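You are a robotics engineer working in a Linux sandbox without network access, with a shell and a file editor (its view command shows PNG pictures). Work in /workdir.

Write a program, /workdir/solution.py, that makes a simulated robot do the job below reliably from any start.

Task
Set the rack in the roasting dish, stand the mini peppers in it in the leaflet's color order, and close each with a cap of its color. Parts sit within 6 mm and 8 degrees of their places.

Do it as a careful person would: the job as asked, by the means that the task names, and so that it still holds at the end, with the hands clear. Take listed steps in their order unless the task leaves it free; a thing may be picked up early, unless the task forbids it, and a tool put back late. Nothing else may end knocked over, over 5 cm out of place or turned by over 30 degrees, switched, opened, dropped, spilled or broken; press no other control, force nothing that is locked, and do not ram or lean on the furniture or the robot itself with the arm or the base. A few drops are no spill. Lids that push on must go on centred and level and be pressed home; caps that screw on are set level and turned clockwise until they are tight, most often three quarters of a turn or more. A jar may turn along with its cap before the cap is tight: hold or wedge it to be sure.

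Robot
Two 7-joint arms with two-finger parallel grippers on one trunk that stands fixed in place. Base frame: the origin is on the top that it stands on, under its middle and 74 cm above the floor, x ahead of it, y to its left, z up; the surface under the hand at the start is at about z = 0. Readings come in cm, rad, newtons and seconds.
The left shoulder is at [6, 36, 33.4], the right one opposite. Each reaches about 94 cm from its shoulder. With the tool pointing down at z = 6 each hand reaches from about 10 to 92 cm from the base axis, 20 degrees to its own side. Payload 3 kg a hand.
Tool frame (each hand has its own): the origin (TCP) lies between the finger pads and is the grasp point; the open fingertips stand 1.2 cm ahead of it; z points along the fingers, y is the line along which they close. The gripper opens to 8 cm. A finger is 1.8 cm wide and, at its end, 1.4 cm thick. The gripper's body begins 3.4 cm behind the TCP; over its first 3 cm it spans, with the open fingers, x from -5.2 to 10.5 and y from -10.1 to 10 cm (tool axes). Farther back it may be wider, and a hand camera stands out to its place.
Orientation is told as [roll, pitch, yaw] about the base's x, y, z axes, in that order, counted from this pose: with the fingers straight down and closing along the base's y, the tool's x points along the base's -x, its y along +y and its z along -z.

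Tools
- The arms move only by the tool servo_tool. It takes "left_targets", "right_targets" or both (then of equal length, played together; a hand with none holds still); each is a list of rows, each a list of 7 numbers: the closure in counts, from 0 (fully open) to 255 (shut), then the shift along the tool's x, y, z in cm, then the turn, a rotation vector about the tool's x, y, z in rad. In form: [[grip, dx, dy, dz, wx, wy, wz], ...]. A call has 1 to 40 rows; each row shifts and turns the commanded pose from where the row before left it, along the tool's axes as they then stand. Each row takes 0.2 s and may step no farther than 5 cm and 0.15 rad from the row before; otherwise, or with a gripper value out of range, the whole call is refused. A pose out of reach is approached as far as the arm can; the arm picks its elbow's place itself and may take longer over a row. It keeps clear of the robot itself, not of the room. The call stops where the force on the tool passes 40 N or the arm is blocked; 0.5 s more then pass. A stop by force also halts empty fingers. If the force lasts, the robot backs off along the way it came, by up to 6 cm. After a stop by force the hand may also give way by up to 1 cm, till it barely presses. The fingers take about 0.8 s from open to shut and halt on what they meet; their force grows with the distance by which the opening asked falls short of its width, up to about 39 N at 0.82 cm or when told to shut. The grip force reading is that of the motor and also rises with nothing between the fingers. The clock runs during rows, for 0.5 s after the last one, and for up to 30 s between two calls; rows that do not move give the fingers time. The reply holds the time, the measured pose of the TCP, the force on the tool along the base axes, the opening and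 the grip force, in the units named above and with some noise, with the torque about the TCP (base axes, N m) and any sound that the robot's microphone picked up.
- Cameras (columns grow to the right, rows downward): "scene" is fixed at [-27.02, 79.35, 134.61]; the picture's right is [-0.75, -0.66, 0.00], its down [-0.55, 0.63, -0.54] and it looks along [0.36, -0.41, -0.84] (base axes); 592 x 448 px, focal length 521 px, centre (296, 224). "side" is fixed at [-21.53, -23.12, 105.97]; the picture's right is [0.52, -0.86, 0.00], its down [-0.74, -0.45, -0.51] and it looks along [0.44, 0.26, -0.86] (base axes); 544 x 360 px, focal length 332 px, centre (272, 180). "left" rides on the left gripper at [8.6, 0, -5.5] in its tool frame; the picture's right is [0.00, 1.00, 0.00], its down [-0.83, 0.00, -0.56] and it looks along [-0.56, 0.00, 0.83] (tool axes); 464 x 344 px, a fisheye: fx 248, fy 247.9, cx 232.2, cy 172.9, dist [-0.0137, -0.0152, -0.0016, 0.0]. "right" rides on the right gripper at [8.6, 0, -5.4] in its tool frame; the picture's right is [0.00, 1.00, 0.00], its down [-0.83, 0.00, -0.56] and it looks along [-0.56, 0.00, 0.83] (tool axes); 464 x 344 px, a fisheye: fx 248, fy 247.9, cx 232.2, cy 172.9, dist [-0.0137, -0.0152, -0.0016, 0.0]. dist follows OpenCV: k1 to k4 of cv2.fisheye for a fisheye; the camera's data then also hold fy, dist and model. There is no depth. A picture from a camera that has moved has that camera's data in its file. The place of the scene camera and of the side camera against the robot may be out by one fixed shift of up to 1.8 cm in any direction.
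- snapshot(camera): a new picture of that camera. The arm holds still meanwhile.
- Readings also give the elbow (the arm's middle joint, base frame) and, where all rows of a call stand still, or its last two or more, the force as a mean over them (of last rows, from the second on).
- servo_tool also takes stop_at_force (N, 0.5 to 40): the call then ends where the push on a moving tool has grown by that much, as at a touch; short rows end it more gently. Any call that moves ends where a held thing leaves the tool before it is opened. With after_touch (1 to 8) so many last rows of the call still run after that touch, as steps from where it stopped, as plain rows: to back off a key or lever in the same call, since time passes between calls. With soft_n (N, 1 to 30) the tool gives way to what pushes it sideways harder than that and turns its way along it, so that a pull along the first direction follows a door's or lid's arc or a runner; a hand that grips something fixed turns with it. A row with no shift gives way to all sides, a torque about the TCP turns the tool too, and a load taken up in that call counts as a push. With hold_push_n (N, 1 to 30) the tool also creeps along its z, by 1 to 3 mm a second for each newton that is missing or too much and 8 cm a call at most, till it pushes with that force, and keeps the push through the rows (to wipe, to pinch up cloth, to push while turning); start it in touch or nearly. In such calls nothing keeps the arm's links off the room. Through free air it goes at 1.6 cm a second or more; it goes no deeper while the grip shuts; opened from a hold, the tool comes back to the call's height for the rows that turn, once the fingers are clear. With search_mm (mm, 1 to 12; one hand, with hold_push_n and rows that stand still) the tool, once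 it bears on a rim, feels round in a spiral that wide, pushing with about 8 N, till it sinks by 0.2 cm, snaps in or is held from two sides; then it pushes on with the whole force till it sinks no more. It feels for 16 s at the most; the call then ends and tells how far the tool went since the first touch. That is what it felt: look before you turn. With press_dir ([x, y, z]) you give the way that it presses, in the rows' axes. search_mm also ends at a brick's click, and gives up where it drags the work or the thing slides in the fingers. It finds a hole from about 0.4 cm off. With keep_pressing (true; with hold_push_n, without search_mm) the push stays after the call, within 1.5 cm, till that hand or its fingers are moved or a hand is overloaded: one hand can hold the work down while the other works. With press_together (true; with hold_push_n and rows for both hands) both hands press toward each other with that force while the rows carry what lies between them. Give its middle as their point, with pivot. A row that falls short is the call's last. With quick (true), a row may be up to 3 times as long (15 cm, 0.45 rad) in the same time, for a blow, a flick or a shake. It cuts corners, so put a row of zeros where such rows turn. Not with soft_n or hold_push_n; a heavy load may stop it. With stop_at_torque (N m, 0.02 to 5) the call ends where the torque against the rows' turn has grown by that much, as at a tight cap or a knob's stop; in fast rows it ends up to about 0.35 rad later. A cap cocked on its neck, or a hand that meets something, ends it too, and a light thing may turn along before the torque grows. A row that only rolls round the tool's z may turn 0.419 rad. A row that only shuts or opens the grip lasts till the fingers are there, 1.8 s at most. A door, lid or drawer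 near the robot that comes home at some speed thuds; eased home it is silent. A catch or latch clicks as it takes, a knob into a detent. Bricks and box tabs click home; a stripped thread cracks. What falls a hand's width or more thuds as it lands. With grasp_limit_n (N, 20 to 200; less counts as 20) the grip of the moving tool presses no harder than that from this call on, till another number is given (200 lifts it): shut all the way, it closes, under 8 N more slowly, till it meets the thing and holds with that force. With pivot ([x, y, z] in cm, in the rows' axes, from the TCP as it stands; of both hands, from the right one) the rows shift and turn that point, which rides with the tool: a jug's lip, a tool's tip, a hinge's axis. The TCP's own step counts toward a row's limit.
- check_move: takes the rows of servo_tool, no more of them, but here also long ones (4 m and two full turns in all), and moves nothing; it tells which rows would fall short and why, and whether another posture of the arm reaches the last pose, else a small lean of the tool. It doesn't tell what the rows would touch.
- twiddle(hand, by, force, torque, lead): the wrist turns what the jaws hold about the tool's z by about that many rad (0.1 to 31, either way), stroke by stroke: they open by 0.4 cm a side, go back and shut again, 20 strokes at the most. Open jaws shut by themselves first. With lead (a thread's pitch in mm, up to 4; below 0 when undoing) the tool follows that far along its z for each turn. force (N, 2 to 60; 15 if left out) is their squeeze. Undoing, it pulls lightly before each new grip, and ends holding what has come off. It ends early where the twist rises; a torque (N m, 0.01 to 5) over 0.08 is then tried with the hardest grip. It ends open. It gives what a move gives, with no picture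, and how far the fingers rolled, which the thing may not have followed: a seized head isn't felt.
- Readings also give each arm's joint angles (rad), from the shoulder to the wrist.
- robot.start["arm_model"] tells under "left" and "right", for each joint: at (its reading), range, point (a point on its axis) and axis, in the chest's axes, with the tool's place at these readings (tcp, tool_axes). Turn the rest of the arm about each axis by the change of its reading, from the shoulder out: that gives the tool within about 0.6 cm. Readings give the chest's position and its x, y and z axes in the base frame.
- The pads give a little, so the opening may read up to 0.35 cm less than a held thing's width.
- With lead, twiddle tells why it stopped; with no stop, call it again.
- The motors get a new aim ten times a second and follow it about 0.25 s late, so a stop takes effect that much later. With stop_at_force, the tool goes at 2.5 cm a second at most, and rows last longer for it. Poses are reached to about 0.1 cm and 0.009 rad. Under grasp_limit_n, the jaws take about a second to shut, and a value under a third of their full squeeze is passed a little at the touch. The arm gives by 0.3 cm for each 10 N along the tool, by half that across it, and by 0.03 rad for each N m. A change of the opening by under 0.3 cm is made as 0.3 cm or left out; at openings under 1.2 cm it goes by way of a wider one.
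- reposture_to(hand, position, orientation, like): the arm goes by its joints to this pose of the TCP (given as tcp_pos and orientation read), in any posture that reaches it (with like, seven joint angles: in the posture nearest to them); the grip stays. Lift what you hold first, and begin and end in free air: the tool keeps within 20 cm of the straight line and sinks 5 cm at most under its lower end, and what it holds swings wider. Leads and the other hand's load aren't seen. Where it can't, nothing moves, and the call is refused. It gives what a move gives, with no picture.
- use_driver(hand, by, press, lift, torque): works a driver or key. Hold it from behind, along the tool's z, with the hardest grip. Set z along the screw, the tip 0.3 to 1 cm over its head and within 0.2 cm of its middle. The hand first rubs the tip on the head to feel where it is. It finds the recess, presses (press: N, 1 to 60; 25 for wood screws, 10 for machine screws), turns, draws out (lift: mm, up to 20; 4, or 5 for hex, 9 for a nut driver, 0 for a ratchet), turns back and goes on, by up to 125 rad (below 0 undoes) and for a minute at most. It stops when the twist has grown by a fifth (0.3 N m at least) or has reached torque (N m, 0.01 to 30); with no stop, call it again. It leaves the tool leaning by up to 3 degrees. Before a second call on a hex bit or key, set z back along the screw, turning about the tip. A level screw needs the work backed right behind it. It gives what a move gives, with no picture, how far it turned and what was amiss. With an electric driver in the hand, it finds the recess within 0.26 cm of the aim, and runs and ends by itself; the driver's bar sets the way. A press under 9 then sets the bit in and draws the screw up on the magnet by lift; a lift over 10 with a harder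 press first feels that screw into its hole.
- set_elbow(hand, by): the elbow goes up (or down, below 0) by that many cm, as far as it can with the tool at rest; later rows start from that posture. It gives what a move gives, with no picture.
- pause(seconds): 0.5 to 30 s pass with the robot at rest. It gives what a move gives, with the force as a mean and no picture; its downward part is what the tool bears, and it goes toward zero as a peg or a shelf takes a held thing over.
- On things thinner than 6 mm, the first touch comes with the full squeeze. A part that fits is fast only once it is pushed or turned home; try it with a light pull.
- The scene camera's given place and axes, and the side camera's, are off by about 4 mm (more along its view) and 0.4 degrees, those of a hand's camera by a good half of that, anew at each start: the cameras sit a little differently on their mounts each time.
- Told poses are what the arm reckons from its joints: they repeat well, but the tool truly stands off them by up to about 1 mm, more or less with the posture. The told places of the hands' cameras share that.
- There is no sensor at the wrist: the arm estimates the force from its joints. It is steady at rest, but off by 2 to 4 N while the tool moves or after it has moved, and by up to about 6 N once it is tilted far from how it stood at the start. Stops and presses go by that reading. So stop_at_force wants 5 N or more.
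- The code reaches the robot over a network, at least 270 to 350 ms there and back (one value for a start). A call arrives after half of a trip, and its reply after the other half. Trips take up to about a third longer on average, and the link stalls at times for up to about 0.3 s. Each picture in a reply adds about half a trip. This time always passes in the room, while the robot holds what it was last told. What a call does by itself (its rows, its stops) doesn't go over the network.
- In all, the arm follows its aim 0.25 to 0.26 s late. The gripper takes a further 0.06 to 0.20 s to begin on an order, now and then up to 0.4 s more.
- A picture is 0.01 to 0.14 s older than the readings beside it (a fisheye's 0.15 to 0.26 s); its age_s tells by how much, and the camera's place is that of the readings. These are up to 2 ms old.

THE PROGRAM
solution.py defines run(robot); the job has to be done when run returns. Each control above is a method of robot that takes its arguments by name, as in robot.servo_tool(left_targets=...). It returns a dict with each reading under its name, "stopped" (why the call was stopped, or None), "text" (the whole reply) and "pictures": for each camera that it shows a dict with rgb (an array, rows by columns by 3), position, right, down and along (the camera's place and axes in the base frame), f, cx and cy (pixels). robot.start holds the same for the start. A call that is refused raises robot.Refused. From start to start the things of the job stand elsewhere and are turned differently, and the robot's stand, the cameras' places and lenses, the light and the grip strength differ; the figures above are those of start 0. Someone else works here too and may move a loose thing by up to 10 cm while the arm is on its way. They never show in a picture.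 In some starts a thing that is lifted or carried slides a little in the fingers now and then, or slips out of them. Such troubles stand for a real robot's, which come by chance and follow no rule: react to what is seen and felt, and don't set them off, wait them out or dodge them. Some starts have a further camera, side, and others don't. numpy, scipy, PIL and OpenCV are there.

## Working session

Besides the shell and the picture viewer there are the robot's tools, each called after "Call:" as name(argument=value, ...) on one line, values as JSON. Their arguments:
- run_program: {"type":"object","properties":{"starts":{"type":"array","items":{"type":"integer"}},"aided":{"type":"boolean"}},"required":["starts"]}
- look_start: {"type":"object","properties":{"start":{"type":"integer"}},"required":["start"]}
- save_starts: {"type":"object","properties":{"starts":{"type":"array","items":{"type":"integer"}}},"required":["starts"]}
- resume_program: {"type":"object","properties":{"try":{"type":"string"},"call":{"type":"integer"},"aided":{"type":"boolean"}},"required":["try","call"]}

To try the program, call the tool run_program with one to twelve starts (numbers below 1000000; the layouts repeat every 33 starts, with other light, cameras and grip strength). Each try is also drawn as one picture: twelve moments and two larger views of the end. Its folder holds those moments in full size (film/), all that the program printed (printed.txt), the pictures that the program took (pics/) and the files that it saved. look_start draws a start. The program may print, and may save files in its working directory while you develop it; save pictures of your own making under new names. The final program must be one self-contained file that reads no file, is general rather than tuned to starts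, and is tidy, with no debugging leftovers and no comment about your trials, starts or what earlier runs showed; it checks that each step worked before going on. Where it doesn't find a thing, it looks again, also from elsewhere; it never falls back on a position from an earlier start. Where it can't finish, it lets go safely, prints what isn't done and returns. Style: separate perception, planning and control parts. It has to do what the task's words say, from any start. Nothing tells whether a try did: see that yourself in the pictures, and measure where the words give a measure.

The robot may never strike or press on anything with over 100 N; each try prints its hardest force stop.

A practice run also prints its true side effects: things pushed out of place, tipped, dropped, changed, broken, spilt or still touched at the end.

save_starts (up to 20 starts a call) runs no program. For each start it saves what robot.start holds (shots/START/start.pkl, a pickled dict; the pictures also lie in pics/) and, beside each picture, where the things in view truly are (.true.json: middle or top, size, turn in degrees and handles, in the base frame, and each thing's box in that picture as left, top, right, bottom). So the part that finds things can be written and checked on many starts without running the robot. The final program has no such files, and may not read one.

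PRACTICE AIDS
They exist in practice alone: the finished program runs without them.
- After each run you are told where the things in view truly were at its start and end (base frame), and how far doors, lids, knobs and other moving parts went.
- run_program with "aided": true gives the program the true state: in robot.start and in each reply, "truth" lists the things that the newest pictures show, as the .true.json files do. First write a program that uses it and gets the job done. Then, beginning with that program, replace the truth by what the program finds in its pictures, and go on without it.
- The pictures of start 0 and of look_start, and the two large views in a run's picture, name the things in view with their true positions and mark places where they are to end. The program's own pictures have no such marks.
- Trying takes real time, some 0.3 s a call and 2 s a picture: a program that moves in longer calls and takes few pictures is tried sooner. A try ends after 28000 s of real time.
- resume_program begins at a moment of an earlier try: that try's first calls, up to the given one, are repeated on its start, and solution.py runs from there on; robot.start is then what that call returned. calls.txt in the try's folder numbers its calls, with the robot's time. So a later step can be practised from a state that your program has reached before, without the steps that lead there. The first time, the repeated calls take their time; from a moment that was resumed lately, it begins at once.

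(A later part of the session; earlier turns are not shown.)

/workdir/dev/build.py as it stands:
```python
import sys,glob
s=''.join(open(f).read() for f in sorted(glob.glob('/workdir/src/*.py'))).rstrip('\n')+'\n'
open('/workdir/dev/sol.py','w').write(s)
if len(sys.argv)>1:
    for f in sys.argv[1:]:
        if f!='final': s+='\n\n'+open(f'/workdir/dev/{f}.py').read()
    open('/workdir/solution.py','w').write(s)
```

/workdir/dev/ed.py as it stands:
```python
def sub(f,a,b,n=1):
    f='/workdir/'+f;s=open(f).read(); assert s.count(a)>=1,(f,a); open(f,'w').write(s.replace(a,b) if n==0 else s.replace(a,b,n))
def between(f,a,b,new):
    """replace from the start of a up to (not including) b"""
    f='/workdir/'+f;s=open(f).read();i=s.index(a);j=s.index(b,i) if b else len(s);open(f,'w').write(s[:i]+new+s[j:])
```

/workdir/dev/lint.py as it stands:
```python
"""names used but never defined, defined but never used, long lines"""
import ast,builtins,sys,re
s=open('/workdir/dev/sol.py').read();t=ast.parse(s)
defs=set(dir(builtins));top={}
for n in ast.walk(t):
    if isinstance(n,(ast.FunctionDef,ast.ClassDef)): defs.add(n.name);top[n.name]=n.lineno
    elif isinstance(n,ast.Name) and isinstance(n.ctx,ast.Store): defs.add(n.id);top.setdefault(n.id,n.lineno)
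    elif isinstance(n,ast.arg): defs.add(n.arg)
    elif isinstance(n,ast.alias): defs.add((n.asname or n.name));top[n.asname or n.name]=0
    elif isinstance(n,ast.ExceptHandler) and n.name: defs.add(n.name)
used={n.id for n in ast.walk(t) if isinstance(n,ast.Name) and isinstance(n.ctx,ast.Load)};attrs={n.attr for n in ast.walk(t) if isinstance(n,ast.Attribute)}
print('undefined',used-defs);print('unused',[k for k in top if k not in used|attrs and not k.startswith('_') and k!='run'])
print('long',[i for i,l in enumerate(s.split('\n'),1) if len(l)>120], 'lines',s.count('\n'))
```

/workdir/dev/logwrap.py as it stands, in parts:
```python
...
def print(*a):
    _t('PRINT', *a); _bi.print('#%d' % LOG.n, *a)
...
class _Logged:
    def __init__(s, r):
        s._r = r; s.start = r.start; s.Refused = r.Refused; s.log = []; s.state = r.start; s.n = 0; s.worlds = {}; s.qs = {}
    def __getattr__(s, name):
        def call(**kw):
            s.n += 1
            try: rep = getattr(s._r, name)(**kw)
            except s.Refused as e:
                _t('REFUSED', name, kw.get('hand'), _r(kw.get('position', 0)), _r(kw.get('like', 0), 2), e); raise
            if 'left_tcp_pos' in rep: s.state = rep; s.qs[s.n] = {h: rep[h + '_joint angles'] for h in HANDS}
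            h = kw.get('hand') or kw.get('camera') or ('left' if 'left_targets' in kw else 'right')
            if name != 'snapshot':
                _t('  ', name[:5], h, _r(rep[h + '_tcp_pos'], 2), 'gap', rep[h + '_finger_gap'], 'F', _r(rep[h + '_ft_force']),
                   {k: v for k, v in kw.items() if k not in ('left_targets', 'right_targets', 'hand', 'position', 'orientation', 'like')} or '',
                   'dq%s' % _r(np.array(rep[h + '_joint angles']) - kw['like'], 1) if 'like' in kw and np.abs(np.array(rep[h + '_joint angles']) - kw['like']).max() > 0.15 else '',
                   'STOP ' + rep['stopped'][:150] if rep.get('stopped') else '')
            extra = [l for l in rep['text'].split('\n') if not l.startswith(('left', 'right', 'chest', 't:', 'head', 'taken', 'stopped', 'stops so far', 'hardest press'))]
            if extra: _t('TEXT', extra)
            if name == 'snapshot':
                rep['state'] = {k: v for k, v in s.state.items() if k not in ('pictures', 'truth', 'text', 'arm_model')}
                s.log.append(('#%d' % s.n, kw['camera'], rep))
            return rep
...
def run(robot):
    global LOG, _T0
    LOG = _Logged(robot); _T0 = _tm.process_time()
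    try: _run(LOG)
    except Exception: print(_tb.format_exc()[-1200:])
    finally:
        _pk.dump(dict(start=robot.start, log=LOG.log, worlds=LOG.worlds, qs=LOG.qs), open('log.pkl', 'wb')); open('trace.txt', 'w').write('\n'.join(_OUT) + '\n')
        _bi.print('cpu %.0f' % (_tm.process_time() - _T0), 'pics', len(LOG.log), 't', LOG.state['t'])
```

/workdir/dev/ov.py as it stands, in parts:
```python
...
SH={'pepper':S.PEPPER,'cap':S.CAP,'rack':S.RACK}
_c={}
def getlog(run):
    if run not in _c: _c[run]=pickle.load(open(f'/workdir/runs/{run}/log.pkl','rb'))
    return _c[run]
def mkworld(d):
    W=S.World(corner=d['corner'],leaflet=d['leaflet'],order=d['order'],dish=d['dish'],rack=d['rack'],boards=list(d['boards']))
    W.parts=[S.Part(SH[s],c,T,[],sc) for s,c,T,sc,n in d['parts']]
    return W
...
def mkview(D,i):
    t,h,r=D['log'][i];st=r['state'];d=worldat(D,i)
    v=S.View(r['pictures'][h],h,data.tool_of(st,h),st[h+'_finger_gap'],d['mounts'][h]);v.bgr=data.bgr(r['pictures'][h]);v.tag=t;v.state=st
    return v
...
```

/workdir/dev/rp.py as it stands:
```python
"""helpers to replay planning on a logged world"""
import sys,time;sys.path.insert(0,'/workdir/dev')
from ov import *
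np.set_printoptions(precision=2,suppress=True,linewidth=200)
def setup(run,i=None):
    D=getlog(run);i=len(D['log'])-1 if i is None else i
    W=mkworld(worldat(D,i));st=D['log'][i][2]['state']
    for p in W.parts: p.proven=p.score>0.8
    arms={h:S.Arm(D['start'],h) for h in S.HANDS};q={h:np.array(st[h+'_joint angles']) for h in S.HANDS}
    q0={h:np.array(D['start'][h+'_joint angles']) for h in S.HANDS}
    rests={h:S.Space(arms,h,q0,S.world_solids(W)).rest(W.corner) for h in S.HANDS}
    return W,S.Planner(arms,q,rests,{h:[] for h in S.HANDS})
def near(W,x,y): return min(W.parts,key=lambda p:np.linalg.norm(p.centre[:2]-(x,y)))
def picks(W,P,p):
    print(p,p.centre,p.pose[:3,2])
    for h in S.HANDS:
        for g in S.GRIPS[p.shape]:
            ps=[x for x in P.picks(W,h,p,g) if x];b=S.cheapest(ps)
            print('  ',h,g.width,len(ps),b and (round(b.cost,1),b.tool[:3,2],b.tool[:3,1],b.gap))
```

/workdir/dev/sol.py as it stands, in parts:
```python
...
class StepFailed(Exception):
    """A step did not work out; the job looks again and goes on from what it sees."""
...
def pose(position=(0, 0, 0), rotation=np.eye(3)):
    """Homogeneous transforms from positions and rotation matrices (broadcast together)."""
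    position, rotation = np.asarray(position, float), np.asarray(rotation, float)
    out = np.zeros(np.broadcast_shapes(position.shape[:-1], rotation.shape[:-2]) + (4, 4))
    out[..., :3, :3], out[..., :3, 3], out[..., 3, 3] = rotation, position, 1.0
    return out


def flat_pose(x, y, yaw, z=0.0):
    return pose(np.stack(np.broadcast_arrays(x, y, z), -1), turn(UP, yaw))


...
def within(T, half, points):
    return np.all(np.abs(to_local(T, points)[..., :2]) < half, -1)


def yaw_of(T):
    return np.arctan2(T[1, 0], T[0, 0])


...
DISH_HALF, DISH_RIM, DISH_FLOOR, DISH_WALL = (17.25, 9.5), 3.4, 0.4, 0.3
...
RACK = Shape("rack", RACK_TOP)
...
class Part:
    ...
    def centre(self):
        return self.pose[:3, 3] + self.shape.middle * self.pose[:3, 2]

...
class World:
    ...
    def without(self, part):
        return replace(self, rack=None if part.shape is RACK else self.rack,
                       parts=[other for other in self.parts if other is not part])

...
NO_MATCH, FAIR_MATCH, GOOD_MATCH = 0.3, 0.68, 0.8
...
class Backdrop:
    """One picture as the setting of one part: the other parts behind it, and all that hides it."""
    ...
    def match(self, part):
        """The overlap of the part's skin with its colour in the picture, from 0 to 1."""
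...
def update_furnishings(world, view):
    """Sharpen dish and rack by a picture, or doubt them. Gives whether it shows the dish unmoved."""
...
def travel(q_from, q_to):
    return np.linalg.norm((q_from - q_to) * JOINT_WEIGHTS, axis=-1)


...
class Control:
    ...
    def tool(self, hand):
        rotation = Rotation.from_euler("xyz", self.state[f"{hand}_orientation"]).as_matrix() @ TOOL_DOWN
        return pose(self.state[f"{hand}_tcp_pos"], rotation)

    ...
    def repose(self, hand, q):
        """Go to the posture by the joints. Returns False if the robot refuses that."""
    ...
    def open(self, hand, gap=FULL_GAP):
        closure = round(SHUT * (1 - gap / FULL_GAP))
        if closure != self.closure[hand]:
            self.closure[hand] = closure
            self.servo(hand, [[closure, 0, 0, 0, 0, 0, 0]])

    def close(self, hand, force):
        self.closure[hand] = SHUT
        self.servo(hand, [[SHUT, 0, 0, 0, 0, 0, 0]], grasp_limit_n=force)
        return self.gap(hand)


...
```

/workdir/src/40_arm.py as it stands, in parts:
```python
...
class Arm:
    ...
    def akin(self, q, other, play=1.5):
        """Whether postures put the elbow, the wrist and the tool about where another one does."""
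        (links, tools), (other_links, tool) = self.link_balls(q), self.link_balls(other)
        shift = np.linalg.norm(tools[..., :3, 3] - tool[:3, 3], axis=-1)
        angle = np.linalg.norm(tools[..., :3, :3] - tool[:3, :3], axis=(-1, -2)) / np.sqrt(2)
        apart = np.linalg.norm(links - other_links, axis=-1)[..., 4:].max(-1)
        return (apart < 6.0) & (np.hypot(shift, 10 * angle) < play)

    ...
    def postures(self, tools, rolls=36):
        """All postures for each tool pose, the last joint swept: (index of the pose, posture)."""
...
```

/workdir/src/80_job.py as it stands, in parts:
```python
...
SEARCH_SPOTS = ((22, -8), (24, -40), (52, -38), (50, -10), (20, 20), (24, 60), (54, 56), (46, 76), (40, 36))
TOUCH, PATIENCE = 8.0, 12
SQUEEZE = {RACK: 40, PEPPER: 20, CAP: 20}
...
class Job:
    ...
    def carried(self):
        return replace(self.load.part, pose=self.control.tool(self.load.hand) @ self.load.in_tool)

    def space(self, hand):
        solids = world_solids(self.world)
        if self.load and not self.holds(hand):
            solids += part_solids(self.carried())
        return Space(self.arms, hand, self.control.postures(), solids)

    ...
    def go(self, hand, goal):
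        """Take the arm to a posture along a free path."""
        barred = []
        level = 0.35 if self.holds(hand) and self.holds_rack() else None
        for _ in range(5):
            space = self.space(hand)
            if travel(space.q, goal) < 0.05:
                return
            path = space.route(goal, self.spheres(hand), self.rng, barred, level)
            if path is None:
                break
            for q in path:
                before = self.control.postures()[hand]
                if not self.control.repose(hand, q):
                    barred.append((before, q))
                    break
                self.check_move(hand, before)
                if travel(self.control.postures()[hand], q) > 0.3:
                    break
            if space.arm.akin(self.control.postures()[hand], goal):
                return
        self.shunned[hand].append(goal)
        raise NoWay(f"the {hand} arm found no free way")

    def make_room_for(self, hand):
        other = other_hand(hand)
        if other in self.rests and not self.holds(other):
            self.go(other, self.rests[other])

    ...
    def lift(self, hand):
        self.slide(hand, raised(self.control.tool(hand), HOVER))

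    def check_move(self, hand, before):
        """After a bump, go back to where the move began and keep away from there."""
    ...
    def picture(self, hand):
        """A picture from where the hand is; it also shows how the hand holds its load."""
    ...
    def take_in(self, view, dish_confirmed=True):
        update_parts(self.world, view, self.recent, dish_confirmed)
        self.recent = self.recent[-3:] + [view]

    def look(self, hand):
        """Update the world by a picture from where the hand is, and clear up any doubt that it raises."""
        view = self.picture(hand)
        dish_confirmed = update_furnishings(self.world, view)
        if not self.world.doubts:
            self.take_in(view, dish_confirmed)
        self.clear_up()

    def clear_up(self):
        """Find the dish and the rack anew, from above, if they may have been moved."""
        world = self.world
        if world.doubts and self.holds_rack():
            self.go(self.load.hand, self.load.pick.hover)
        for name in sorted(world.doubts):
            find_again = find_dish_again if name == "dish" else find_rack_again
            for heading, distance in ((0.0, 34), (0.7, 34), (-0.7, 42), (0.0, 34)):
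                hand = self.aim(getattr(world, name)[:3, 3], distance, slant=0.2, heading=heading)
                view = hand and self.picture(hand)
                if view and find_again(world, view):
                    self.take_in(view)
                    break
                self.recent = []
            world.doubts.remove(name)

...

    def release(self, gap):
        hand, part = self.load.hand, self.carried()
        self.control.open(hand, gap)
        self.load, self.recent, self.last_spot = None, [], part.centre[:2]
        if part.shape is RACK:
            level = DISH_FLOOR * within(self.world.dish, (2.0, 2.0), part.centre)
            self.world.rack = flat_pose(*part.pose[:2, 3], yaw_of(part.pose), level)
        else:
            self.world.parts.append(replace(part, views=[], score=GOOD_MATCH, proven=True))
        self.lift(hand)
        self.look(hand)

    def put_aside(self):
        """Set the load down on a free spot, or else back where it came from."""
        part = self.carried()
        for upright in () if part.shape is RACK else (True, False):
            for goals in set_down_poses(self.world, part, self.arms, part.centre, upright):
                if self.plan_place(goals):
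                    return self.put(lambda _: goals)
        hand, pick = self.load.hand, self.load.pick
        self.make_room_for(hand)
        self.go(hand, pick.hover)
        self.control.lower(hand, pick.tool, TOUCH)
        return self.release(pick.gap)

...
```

View /workdir/view/a.png

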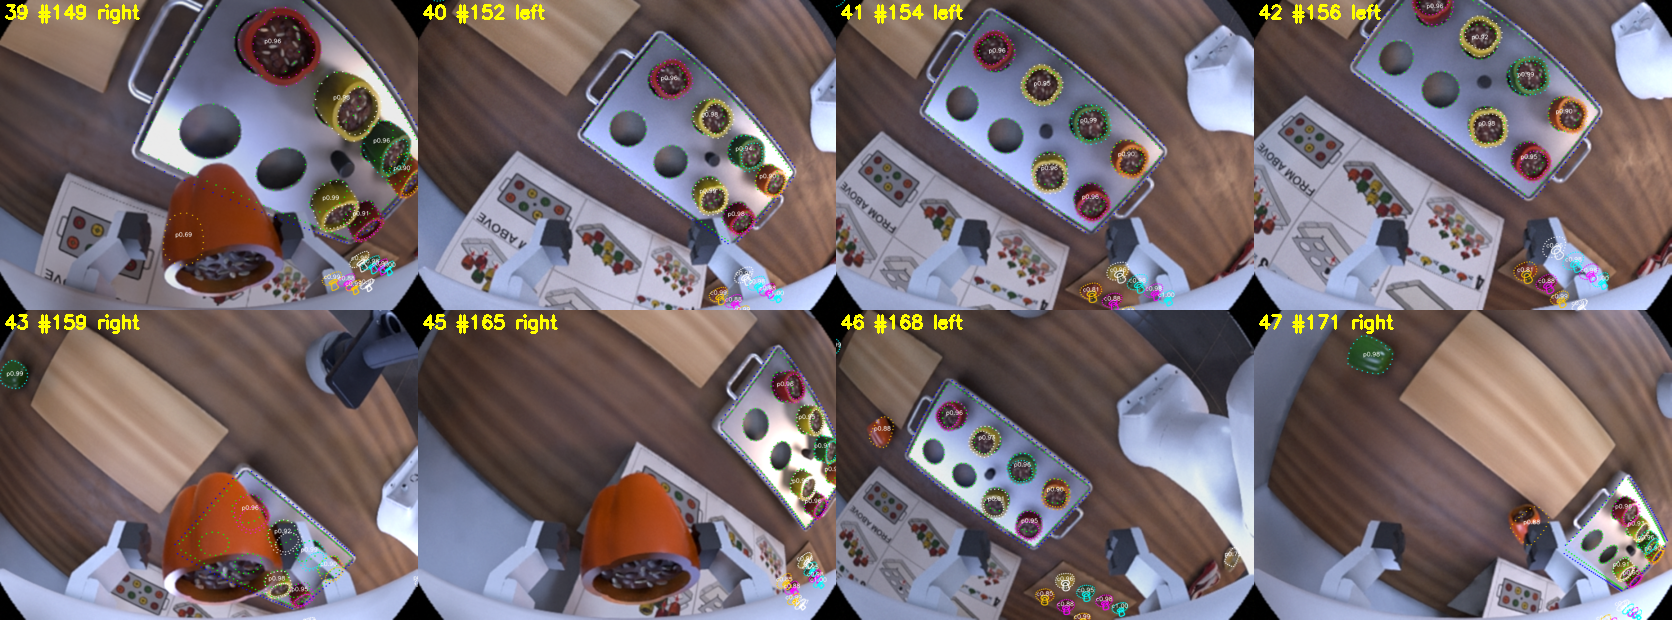

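```bash
cd /workdir && cat src/35_eyes.py
```

```text
# ----------------------------------------------------------------------------------------------
# Perception: keeping the world up to date
# ----------------------------------------------------------------------------------------------

FAIR_SUPPORT, GOOD_SUPPORT = 0.4, 0.5
STAYS_PUT = springs((0.2, 0.2, 1e-3), (1e-4, 1e-4, 0.015))
ANYHOW = springs((5.0, 5.0, 2.0), (0.15, 0.15, 0.3))


def table_spots(yaws):
    return grid(np.arange(10, 72, 2), np.arange(-64, 92, 2), np.radians(yaws))


def find_furnishings(world, views):
    """Look for whichever of rack, dish, boards, leaflet and walls is still unknown."""
    def find(outline, spots, taken=()):
        T, share = locate(outline, views, spots, [T for T in taken if T is not None])
        return T if share > FAIR_SUPPORT else None

    any_way = table_spots(np.arange(-180, 0, 7.5))
    if world.rack is None:
        world.rack = find(RACK_EDGES, any_way)
    if world.dish is None:
        world.dish = find(DISH_EDGES, any_way, [world.rack])
    for half, outline in zip(BOARD_HALVES, BOARD_EDGES):
        if half not in dict(world.boards):
            board = find(outline, any_way, [world.rack, world.dish, *dict(world.boards).values()])
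            world.boards += [] if board is None else [(half, board)]
    corner = find(WALL_EDGES, grid(np.arange(56, 100, 2), np.arange(-90, -40, 2), [0]))
    if corner is not None:
        world.corner = corner[:2, 3]
    if world.leaflet is None:
        spots = table_spots(np.arange(-45, 46, 7.5))
        world.leaflet = find(SHEET_EDGES, spots[(spots[:, 0] > 26) & (spots[:, 0] < world.corner[0] - 10)])


def sighting(outline, view, T, enough):
    """The pose as a new picture sharpens it, and whether the picture confirms it (None: can't tell)."""
    distance = np.linalg.norm(T[:3, 3] - view.eye)
    if distance > 48.0 or tally(outline, [view], T)[1] < 25:
        return T, None
    sharper = refine_outline(outline, [view], T, STAYS_PUT, (0.6, 0.4, 0.3))
    hits, in_sight = tally(outline, [view], sharper, clarity=0.5)
    if hits < enough * in_sight:
        return T, False if distance < 40.0 else None
    return sharper if distance < 40.0 else T, True


def update_furnishings(world, view):
    """Sharpen dish and rack by a picture, or doubt them. Gives whether it shows the dish unmoved."""
    mark(view, view.crowded, world, world.parts)
    seated, verdicts = world.rack_seated(), {}
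    if world.rack is not None:
        rack, verdicts["rack"] = sighting(RACK_EDGES_IN_DISH if seated else RACK_EDGES_ANYWHERE, view, world.rack, 0.8)
        if seated:
            world.dish = rack @ np.linalg.inv(world.rack) @ world.dish
        world.rack = rack
    world.dish, verdicts["dish"] = sighting(DISH_EDGES, view, world.dish, 0.55)
    if seated and verdicts["rack"]:
        return True
    world.doubts |= {name for name, verdict in verdicts.items() if verdict is False}
    return bool(verdicts["dish"])


def spots_round(T):
    shifts = np.arange(-12, 13, 1.5)
    return grid(shifts, shifts, np.radians(np.arange(-30, 31, 6))) + (*T[:2, 3], yaw_of(T))


def shift_between(T, other):
    """About how far the ends of a long thing lie apart at two poses."""
    return np.linalg.norm(difference(T, other) * (1, 1, 1, 15, 15, 15))


def find_dish_again(world, view):
    """Find the dish near its last place; what is in it has gone along. Gives whether it had stayed."""
    view.crowded[:] = 0
    stayed = refine_outline(DISH_EDGES, [view], world.dish, STAYS_PUT, (0.6, 0.4, 0.3))
    dish, share = locate(DISH_EDGES, [view], spots_round(world.dish))
    if share < support(DISH_EDGES, [view], stayed) + 0.1:
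        dish, share = stayed, support(DISH_EDGES, [view], stayed)
    if share < GOOD_SUPPORT:
        return False
    moved, move = shift_between(dish, world.dish) > 0.6, dish @ np.linalg.inv(world.dish)
    if moved:
        world.rack = move @ world.rack if world.rack_seated() else world.rack
        for part in filter(world.in_dish, world.parts):
            part.pose, part.views = move @ part.pose, []
    world.dish = dish
    return not moved


def find_rack_again(world, view):
    """Find the rack near its last place, be it on something. Gives whether it had stayed."""
    if any(map(world.in_a_hole, world.parts)):
        return find_dish_again(world, view)
    x, y, yaw = *world.rack[:2, 3], yaw_of(world.rack)
    starts = [world.rack, locate(RACK_EDGES, [view], spots_round(world.rack))[0], raised(world.dish, DISH_FLOOR)]
    starts += [flat_pose(x + dx, y + dy, yaw, z) for dx, dy, z in grid((-2, 0, 2), (-2, 0, 2), (0.5, 3.0))]
    fits = [refine_outline(RACK_EDGES_ANYWHERE, [view], T, ANYHOW, (1.5, 1.5, 1.0, 0.7, 0.5, 0.3))
            for T in starts if T is not None]
    rack = max(fits, key=partial(support, RACK_EDGES_ANYWHERE, [view]))
    if support(RACK_EDGES_ANYWHERE, [view], rack) < GOOD_SUPPORT:
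        return False
    if tilt_of(rack) < 0.03 and rack[2, 3] < 0.9:
        level = DISH_FLOOR * within(world.dish, (2.0, 2.0), rack[:3, 3])
        rack = refine_outline(RACK_EDGES_ANYWHERE, [view], flat_pose(*rack[:2, 3], yaw_of(rack), level))
    moved, world.rack = shift_between(rack, world.rack) > 0.8, rack
    return not moved


def find_in_hand(world, view, part):
    """A carried part as the picture of the hand that holds it shows it; it may have slid or swung."""
    if part.shape is RACK:
        stiffness = springs((0.4, 0.4, 0.4), (0.05, 0.05, 0.1))

        def fit(start):
            T = refine_outline(RACK_EDGES_ANYWHERE, [view], start, stiffness, (1.0, 0.7, 0.5, 0.3, 0.2, 0.2))
            return replace(part, pose=T, score=support(RACK_EDGES_ANYWHERE, [view], T))

        return best_after_slides(fit, view.tool, part.pose, (0, 0.6), (0, -0.12, 0.12), enough=0.8)

    stiffness = springs((0.3, 0.1, 0.3), (0.1, 0.25, 0.1), view.tool[:3, :3])
    spin = np.r_[0, 0, 0, part.pose[:3, 2]]
    stiffness -= 0.98 * np.outer(stiffness @ spin, stiffness @ spin) / (spin @ stiffness @ spin)
    backdrop = Backdrop(replace(world, rack=None), view, part, world.parts)

    def fit(start):
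        reaches = (0.8, 0.6, 0.4, 0.3, 0.2, 0.2)
        return fit_part(replace(part, pose=start), [backdrop], reaches, lambda _: start, stiffness)

    drops = (0, 0.7, 1.4, 2.1) if part.shape is PEPPER else (0, 0.5)
    seen = best_after_slides(fit, view.tool, part.pose, drops, (0, -0.3, 0.3), enough=0.9)
    seen.add_tint(backdrop.tint(seen) * (seen.score > FAIR_MATCH))
    return seen


def best_after_slides(fit, tool, T, drops, swings, enough):
    """The fit from a held pose or, if clearly better, from where a slide in the fingers would leave it."""
    best = None
    for swing, drop in grid(swings, drops):
        seen = fit(raised(tool @ pose(rotation=turn((0, 1, 0), swing)) @ np.linalg.inv(tool) @ T, -drop))
        if best is None or seen.score > best.score + 0.05:
            best = seen
        if best.score > enough:
            break
    return best


def mark_carried(view, part):
    """Rule the carried part out of a picture, so that it isn't taken for something on the table."""
    points = grid(*[(-half - 0.3, half + 0.3) for half in RACK_HALF], (0, RACK_TOP))
    if part.shape is RACK:
        points = apply(part.pose, np.linspace(points[:, None], points[None], 9).reshape(-1, 3))
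    else:
        points = part.centre + 1.15 * (body_points(part) - part.centre)
    if view.faces(part.centre):
        view.fill(view.carried, points, 1)
```

```bash
cd /workdir && sed -n 1,110p src/20_view.py
```

```text
# ----------------------------------------------------------------------------------------------
# Perception: pictures, edges and the fit of a pose to them
# ----------------------------------------------------------------------------------------------

WARM, YELLOW, GREEN, DULL, HOLLOW, UNSURE = range(6)
LABELS = {"red": WARM, "orange": WARM, "yellow": YELLOW, "green": GREEN}


def ramp(value, low, high):
    return np.clip((value - low) / (high - low), 0.0, 1.0)


def colour_maps(u, v, value):
    """How surely each pixel is red or orange, yellow, green, or none of them.

    u is its share of red over green, v of green over blue. Glare pales a bright skin, while wood
    and stuffing are reddest in the shade; so the bounds go by the pixel's value and by the wood.
    """
    def by_value(*bounds):
        return np.interp(value, (60, 130, 200), bounds)

    wooden = (u > 0.08) & (u < 0.38) & (v > -0.05) & (v < 0.3) & (value > 35)
    wood = np.percentile(u[wooden], 90) if wooden.sum() > 2000 else 0.27
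    margins = [np.minimum(u - by_value(0.17, 0.3, 0.55) * v - wood - by_value(0.13, 0.05, -0.06), u - 1.1 * v),
               np.minimum(v - 0.86 * u - by_value(0.12, 0.11, 0.06), u + 0.19 * v - 0.06),
               np.minimum(0.63 * v - u - by_value(0.09, 0.11, 0.13), 0.06 - u - 0.19 * v)]
    colours = [ramp(margin, -width, width) for margin, width in zip(margins, (0.06, 0.07, 0.07))]
    colours[YELLOW] *= 1 - cv2.dilate(colours[GREEN], np.ones((5, 5))) * (u < 0.12)
    return np.stack(colours + [1 - np.max(colours, 0)]).astype(np.float32)


def finger_hulls(gap):
    """Convex pieces (tool frame) that cover what a hand's camera sees of its own gripper."""
    tip = np.vstack([grid((-1.05, 1.05), (-0.1, 1.6), (1.4,)), grid((-1.2, 1.2), (-0.1, 2.1), (-0.9,))])
    root = np.vstack([grid((-1.2, 1.2), (0.2, 2.1), (-0.6,)), grid((-1.3, 1.3), (1.0, 3.1), (-3.6,))])
    fingers = [(piece + (0, gap / 2, 0)) * (1, side, 1) for piece in (tip, root) for side in (1, -1)]
    return fingers + [grid((-2.3, 2.3), (y, y + 1.5), (-3.15, -6.0)) for y in np.arange(-10.5, 10, 1.5)]


class View:
    """A picture of a hand's fisheye camera, with the maps that things are looked for in.

    Its masks tell where it shows the gripper (blind), a carried part and other parts (crowded).
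    """

    def __init__(self, picture, hand, tool, gap, mount, screens=()):
        axes = np.array([picture["right"], picture["down"], picture["along"]], float).T
        self.hand, self.tool, self.screens = hand, tool, list(screens)
        self.told = pose(picture["position"], Rotation.from_matrix(axes).as_matrix())
        self.frame = self.told @ mount
        self.focal = np.array([picture["f"], picture["fy"]], float)
        self.centre = np.array([picture["cx"], picture["cy"]], float)
        self.lens = np.r_[np.asarray(picture["dist"], float)[::-1], 1.0]

        self.rgb = r, g, b = cv2.split(cv2.GaussianBlur(picture["rgb"].astype(np.float32), (0, 0), 0.7))
        value = np.maximum(np.maximum(r, g), b) + 6
        self.chroma = np.stack([r - g, g - b]) / value
        self.colours = colour_maps(*self.chroma, value)
        self.maps = {"bright": np.log(value), "light": np.log(g + 6), "pale": np.log(b + 6),
                     "warm": np.log((r + 6) / (b + 6))}

        rows, columns = np.indices(value.shape)
        self.blind = (np.hypot(columns - self.centre[0], rows - self.centre[1]) > self.focal[0]).astype(np.uint8)
        self.carried, self.crowded = np.zeros_like(self.blind), np.zeros_like(self.blind)
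        for hull in finger_hulls(gap):
            self.fill(self.blind, apply(tool, hull), 1)

    @property
    def eye(self):
        return self.frame[:3, 3]

    def faces(self, point):
        return dot(unit(point - self.eye), self.frame[:3, 2]) > 0.25

    def screened(self, points):
        """Whether one of the solids that the picture was told of hides each point."""
        rays = np.linspace(self.eye, points, 16)[1:-1]
        return np.any([solid.distance(rays).min(0) < 1.0 for solid in self.screens], axis=0)

    def project(self, points):
        local = to_local(self.frame, points)
        across = np.linalg.norm(local[..., :2], axis=-1, keepdims=True) + 1e-9
        angle = np.arctan2(across, local[..., 2:])
        bent = angle * np.polyval(self.lens, np.minimum(angle, 1.3) ** 2)
        return local[..., :2] / across * bent * self.focal + self.centre

    def meet(self, pixels, height):
        """Where the rays of the pixels meet a level plane."""
        flat = (np.asarray(pixels, float) - self.centre) / self.focal
        bent = angle = np.linalg.norm(flat, axis=-1, keepdims=True) + 1e-9
        for _ in range(5):
            angle = bent / np.polyval(self.lens, angle ** 2)
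        rays = np.concatenate([flat / bent * np.sin(angle), np.cos(angle)], -1) @ self.frame[:3, :3].T
        return self.eye + rays * (height - self.eye[2]) / np.minimum(rays[..., 2:], -1e-3)

    def fill(self, image, points, value):
        """Paint the convex outline of the points."""
        corners = cv2.convexHull(np.round(self.project(points) * 16).astype(np.int32))
        cv2.fillConvexPoly(image, corners, int(value), cv2.LINE_8, 4)


def lookup(image, pixels, outside=0, order=0):
    return map_coordinates(image, (pixels[..., 1], pixels[..., 0]), order=order, cval=outside)


def falls(image, spots):
    """By how much the image falls at each spot of some search lines."""
    return -8.0 * gaussian_filter1d(lookup(image, spots, order=1), 1.6, axis=-1, order=1, mode="nearest")
```

```bash
cd /workdir && export OMP_NUM_THREADS=1 && cat > dev/x.py <<'E'
import sys;sys.path.insert(0,'/workdir/dev')
from ed import *
f='src/35_eyes.py'
sub(f,'''def mark_carried(view, part):''','''def clings(world, view, part):
    """Whether a part that was let go is still where the hand held it, on one finger or the other."""
    backdrop = Backdrop(replace(world, rack=None), view, part, [])
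    return part.shape is not RACK and any(
        backdrop.match(replace(part, pose=pose(side * view.tool[:3, 1]) @ part.pose)) > 0.6 for side in (-0.6, 0, 0.6))


def mark_carried(view, part):''')
E
python3 dev/x.py; python3 dev/build.py; cat > dev/q.py <<'E'
import sys;sys.path.insert(0,'/workdir/dev')
from rp import *
import glob
out=[]
for r in sorted(glob.glob('/workdir/runs/01[67]*')):
    run=r.split('/')[-1];D=getlog(run)
    for i in D['worlds']:
        if i-1 in D['worlds'] and D['worlds'][i-1]['load'] and not D['worlds'][i]['load'] and D['log'][i][1]==D['log'][i-1][1]:
            l=D['worlds'][i-1]['load']
            if l[0]=='rack': continue
            v0,v=mkview(D,i-1),mkview(D,i);W=mkworld(D['worlds'][i-1])
            p=S.Part(SH[l[0]],l[1],v.tool@np.linalg.inv(v0.tool)@l[2])
            b=S.Backdrop(S.replace(W,rack=None),v,p,[])
            out.append((round(max(b.match(S.replace(p,pose=S.pose(s*v.tool[:3,1])@p.pose)) for s in (-0.6,0,0.6)),2),run,i,l[0]))
    del D
    import ov;ov._c.clear()
out.sort(reverse=True);print(len(out),out[:10])
E
python3 dev/q.py
```

```text
214 [(np.float64(0.89), '017_start12', 39, 'pepper'), (np.float64(0.37), '016_start3', 44, 'pepper'), (np.float64(0.25), '017_start7', 39, 'pepper'), (np.float64(0.25), '017_start13', 54, 'cap'), (np.float64(0.25), '016_start17', 92, 'cap'), (np.float64(0.24), '017_start7', 30, 'pepper'), (np.float64(0.24), '017_start11', 52, 'cap'), (np.float64(0.22), '017_start8', 48, 'cap'), (np.float64(0.21), '016_start3', 53, 'cap'), (np.float64(0.21), '016_start17', 81, 'pepper')]
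```

```bash
cd /workdir && cat > dev/x.py <<'E'
import sys;sys.path.insert(0,'/workdir/dev')
from ed import *
f='src/80_job.py'
between(f,'    def release(self, gap):','    def put_aside(self):','''    def release(self, gap):
        """Let go, draw up and see that the part has stayed behind."""
        load, part = self.load, replace(self.carried(), views=[], score=GOOD_MATCH, proven=True)
        self.control.open(load.hand, gap)
        self.load, self.recent, self.last_spot = None, [], part.centre[:2]
        if part.shape is RACK:
            level = DISH_FLOOR * within(self.world.dish, (2.0, 2.0), part.centre)
            self.world.rack = flat_pose(*part.pose[:2, 3], yaw_of(part.pose), level)
        else:
            self.world.parts.append(part)
        self.lift(load.hand)
        view = self.picture(load.hand)
        if clings(self.world, view, replace(part, pose=view.tool @ load.in_tool)):
            self.control.close(load.hand, SQUEEZE[part.shape])
            self.load, self.world = load, self.world.without(part)
            raise StepFailed(f"the {part} clung to a finger")
        self.study(view)

''')
between(f,'    def look(self, hand):','    def clear_up(self):','''    def look(self, hand):
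        self.study(self.picture(hand))

    def study(self, view):
        """Update the world by a new picture, and clear up any doubt that it raises."""
        dish_confirmed = update_furnishings(self.world, view)
        if not self.world.doubts:
            self.take_in(view, dish_confirmed)
        self.clear_up()

''')
between(f,'            for q in path:\n','            if space.arm.akin(','''            for q in path:
                if not self.stride_to(hand, q):
                    barred.append((self.control.postures()[hand], q))
                    break
''')
sub(f,'''    def make_room_for(self, hand):''','''    def stride_to(self, hand, goal):
        """Go straight to a posture, in strides too short for the robot to pick a way of its own."""
        start = self.control.postures()[hand]
        for q in np.linspace(start, goal, 2 + int(np.abs(goal - start).max() / STRIDE))[1:]:
            before = self.control.postures()[hand]
            if not self.control.repose(hand, q):
                return False
            self.check_move(hand, before)
            if travel(self.control.postures()[hand], q) > 0.6:
                return False
        return True

    def make_room_for(self, hand):''')
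sub(f,'TOUCH, PATIENCE = 8.0, 12','TOUCH, STRIDE, PATIENCE = 8.0, 1.3, 12')
f='dev/logwrap.py'
sub(f,"            s.n += 1\n","            s.n += 1\n            if 'like' in kw: s.likes[s.n] = kw['like']\n")
sub(f,"s.qs = {}","s.qs = {}; s.likes = {}")
sub(f,"qs=LOG.qs)","qs=LOG.qs, likes=LOG.likes)")
E
python3 dev/x.py; python3 dev/build.py logwrap && python3 dev/lint.py; sed -n '/def go(/,/def make_room_for/p' src/80_job.py
```

```text
undefined set()
unused []
long [] lines 2397
    def go(self, hand, goal):
        """Take the arm to a posture along a free path."""
        barred = []
        level = 0.35 if self.holds(hand) and self.holds_rack() else None
        for _ in range(5):
            space = self.space(hand)
            if travel(space.q, goal) < 0.05:
                return
            path = space.route(goal, self.spheres(hand), self.rng, barred, level)
            if path is None:
                break
            for q in path:
                if not self.stride_to(hand, q):
                    barred.append((self.control.postures()[hand], q))
                    break
            if space.arm.akin(self.control.postures()[hand], goal):
                return
        self.shunned[hand].append(goal)
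        raise NoWay(f"the {hand} arm found no free way")

    def stride_to(self, hand, goal):
        """Go straight to a posture, in strides too short for the robot to pick a way of its own."""
        start = self.control.postures()[hand]
        for q in np.linspace(start, goal, 2 + int(np.abs(goal - start).max() / STRIDE))[1:]:
            before = self.control.postures()[hand]
            if not self.control.repose(hand, q):
                return False
            self.check_move(hand, before)
            if travel(self.control.postures()[hand], q) > 0.6:
                return False
        return True

    def make_room_for(self, hand):
```

```bash
cd /workdir && sed -i 's/            if travel(self.control.postures()\[hand\], q) > 0.6:/            if not self.arms[hand].akin(self.control.postures()[hand], q):/' src/80_job.py && python3 dev/build.py logwrap && for r in runs/01[67]*; do awk -v r=$r '/stand_back/{on=1} on && /^   / && !/,6\.[0-9]*\] | 6\.[0-9]*\] | 3\.[23][0-9]*\] /{print r,$0}' $r/trace.txt | head -3; done
```

```text
runs/016_start10    yellow pepper c[9.57, 93.51, 2.5] tilt85 s0.74 v1 UNPROVEN
runs/016_start17    red cap c[21.99, 89.47, 1.67] tilt27 s0.69 v1 UNPROVEN
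runs/016_start3    yellow pepper c[9.21, 94.13, 2.49] tilt85 s0.74 v1 UNPROVEN
runs/016_start7    green cap c[43.84, 75.26, 2.13] tilt2 s1.00 v3
runs/016_start7    red cap c[51.69, 59.76, 2.15] tilt2 s0.96 v3
runs/016_start7    orange cap c[57.59, 51.01, 1.21] tilt6 s0.97 v3
runs/016_start9    yellow pepper c[12.49, 97.75, 2.5] tilt85 s0.84 v1 UNPROVEN
runs/016_start9    yellow pepper c[10.3, 93.91, 2.51] tilt85 s0.76 v1 UNPROVEN
runs/016_start9    yellow pepper c[3.85, 91.97, 2.31] tilt81 s0.76 v1 UNPROVEN
runs/017_start11    yellow pepper c[10.96, 94.95, 2.5] tilt85 s0.82 v1 UNPROVEN
runs/017_start12    yellow pepper c[8.97, 94.08, 2.49] tilt85 s0.64 v1 UNPROVEN
runs/017_start12    yellow pepper c[1.76, 84.26, 2.46] tilt79 s0.67 v1 UNPROVEN
runs/017_start12    yellow pepper c[11.96, 97.96, 2.49] tilt85 s0.71 v1 UNPROVEN
runs/017_start5    red pepper c[13.52, 92.39, 2.52] tilt86 s0.83 v1 UNPROVEN
```

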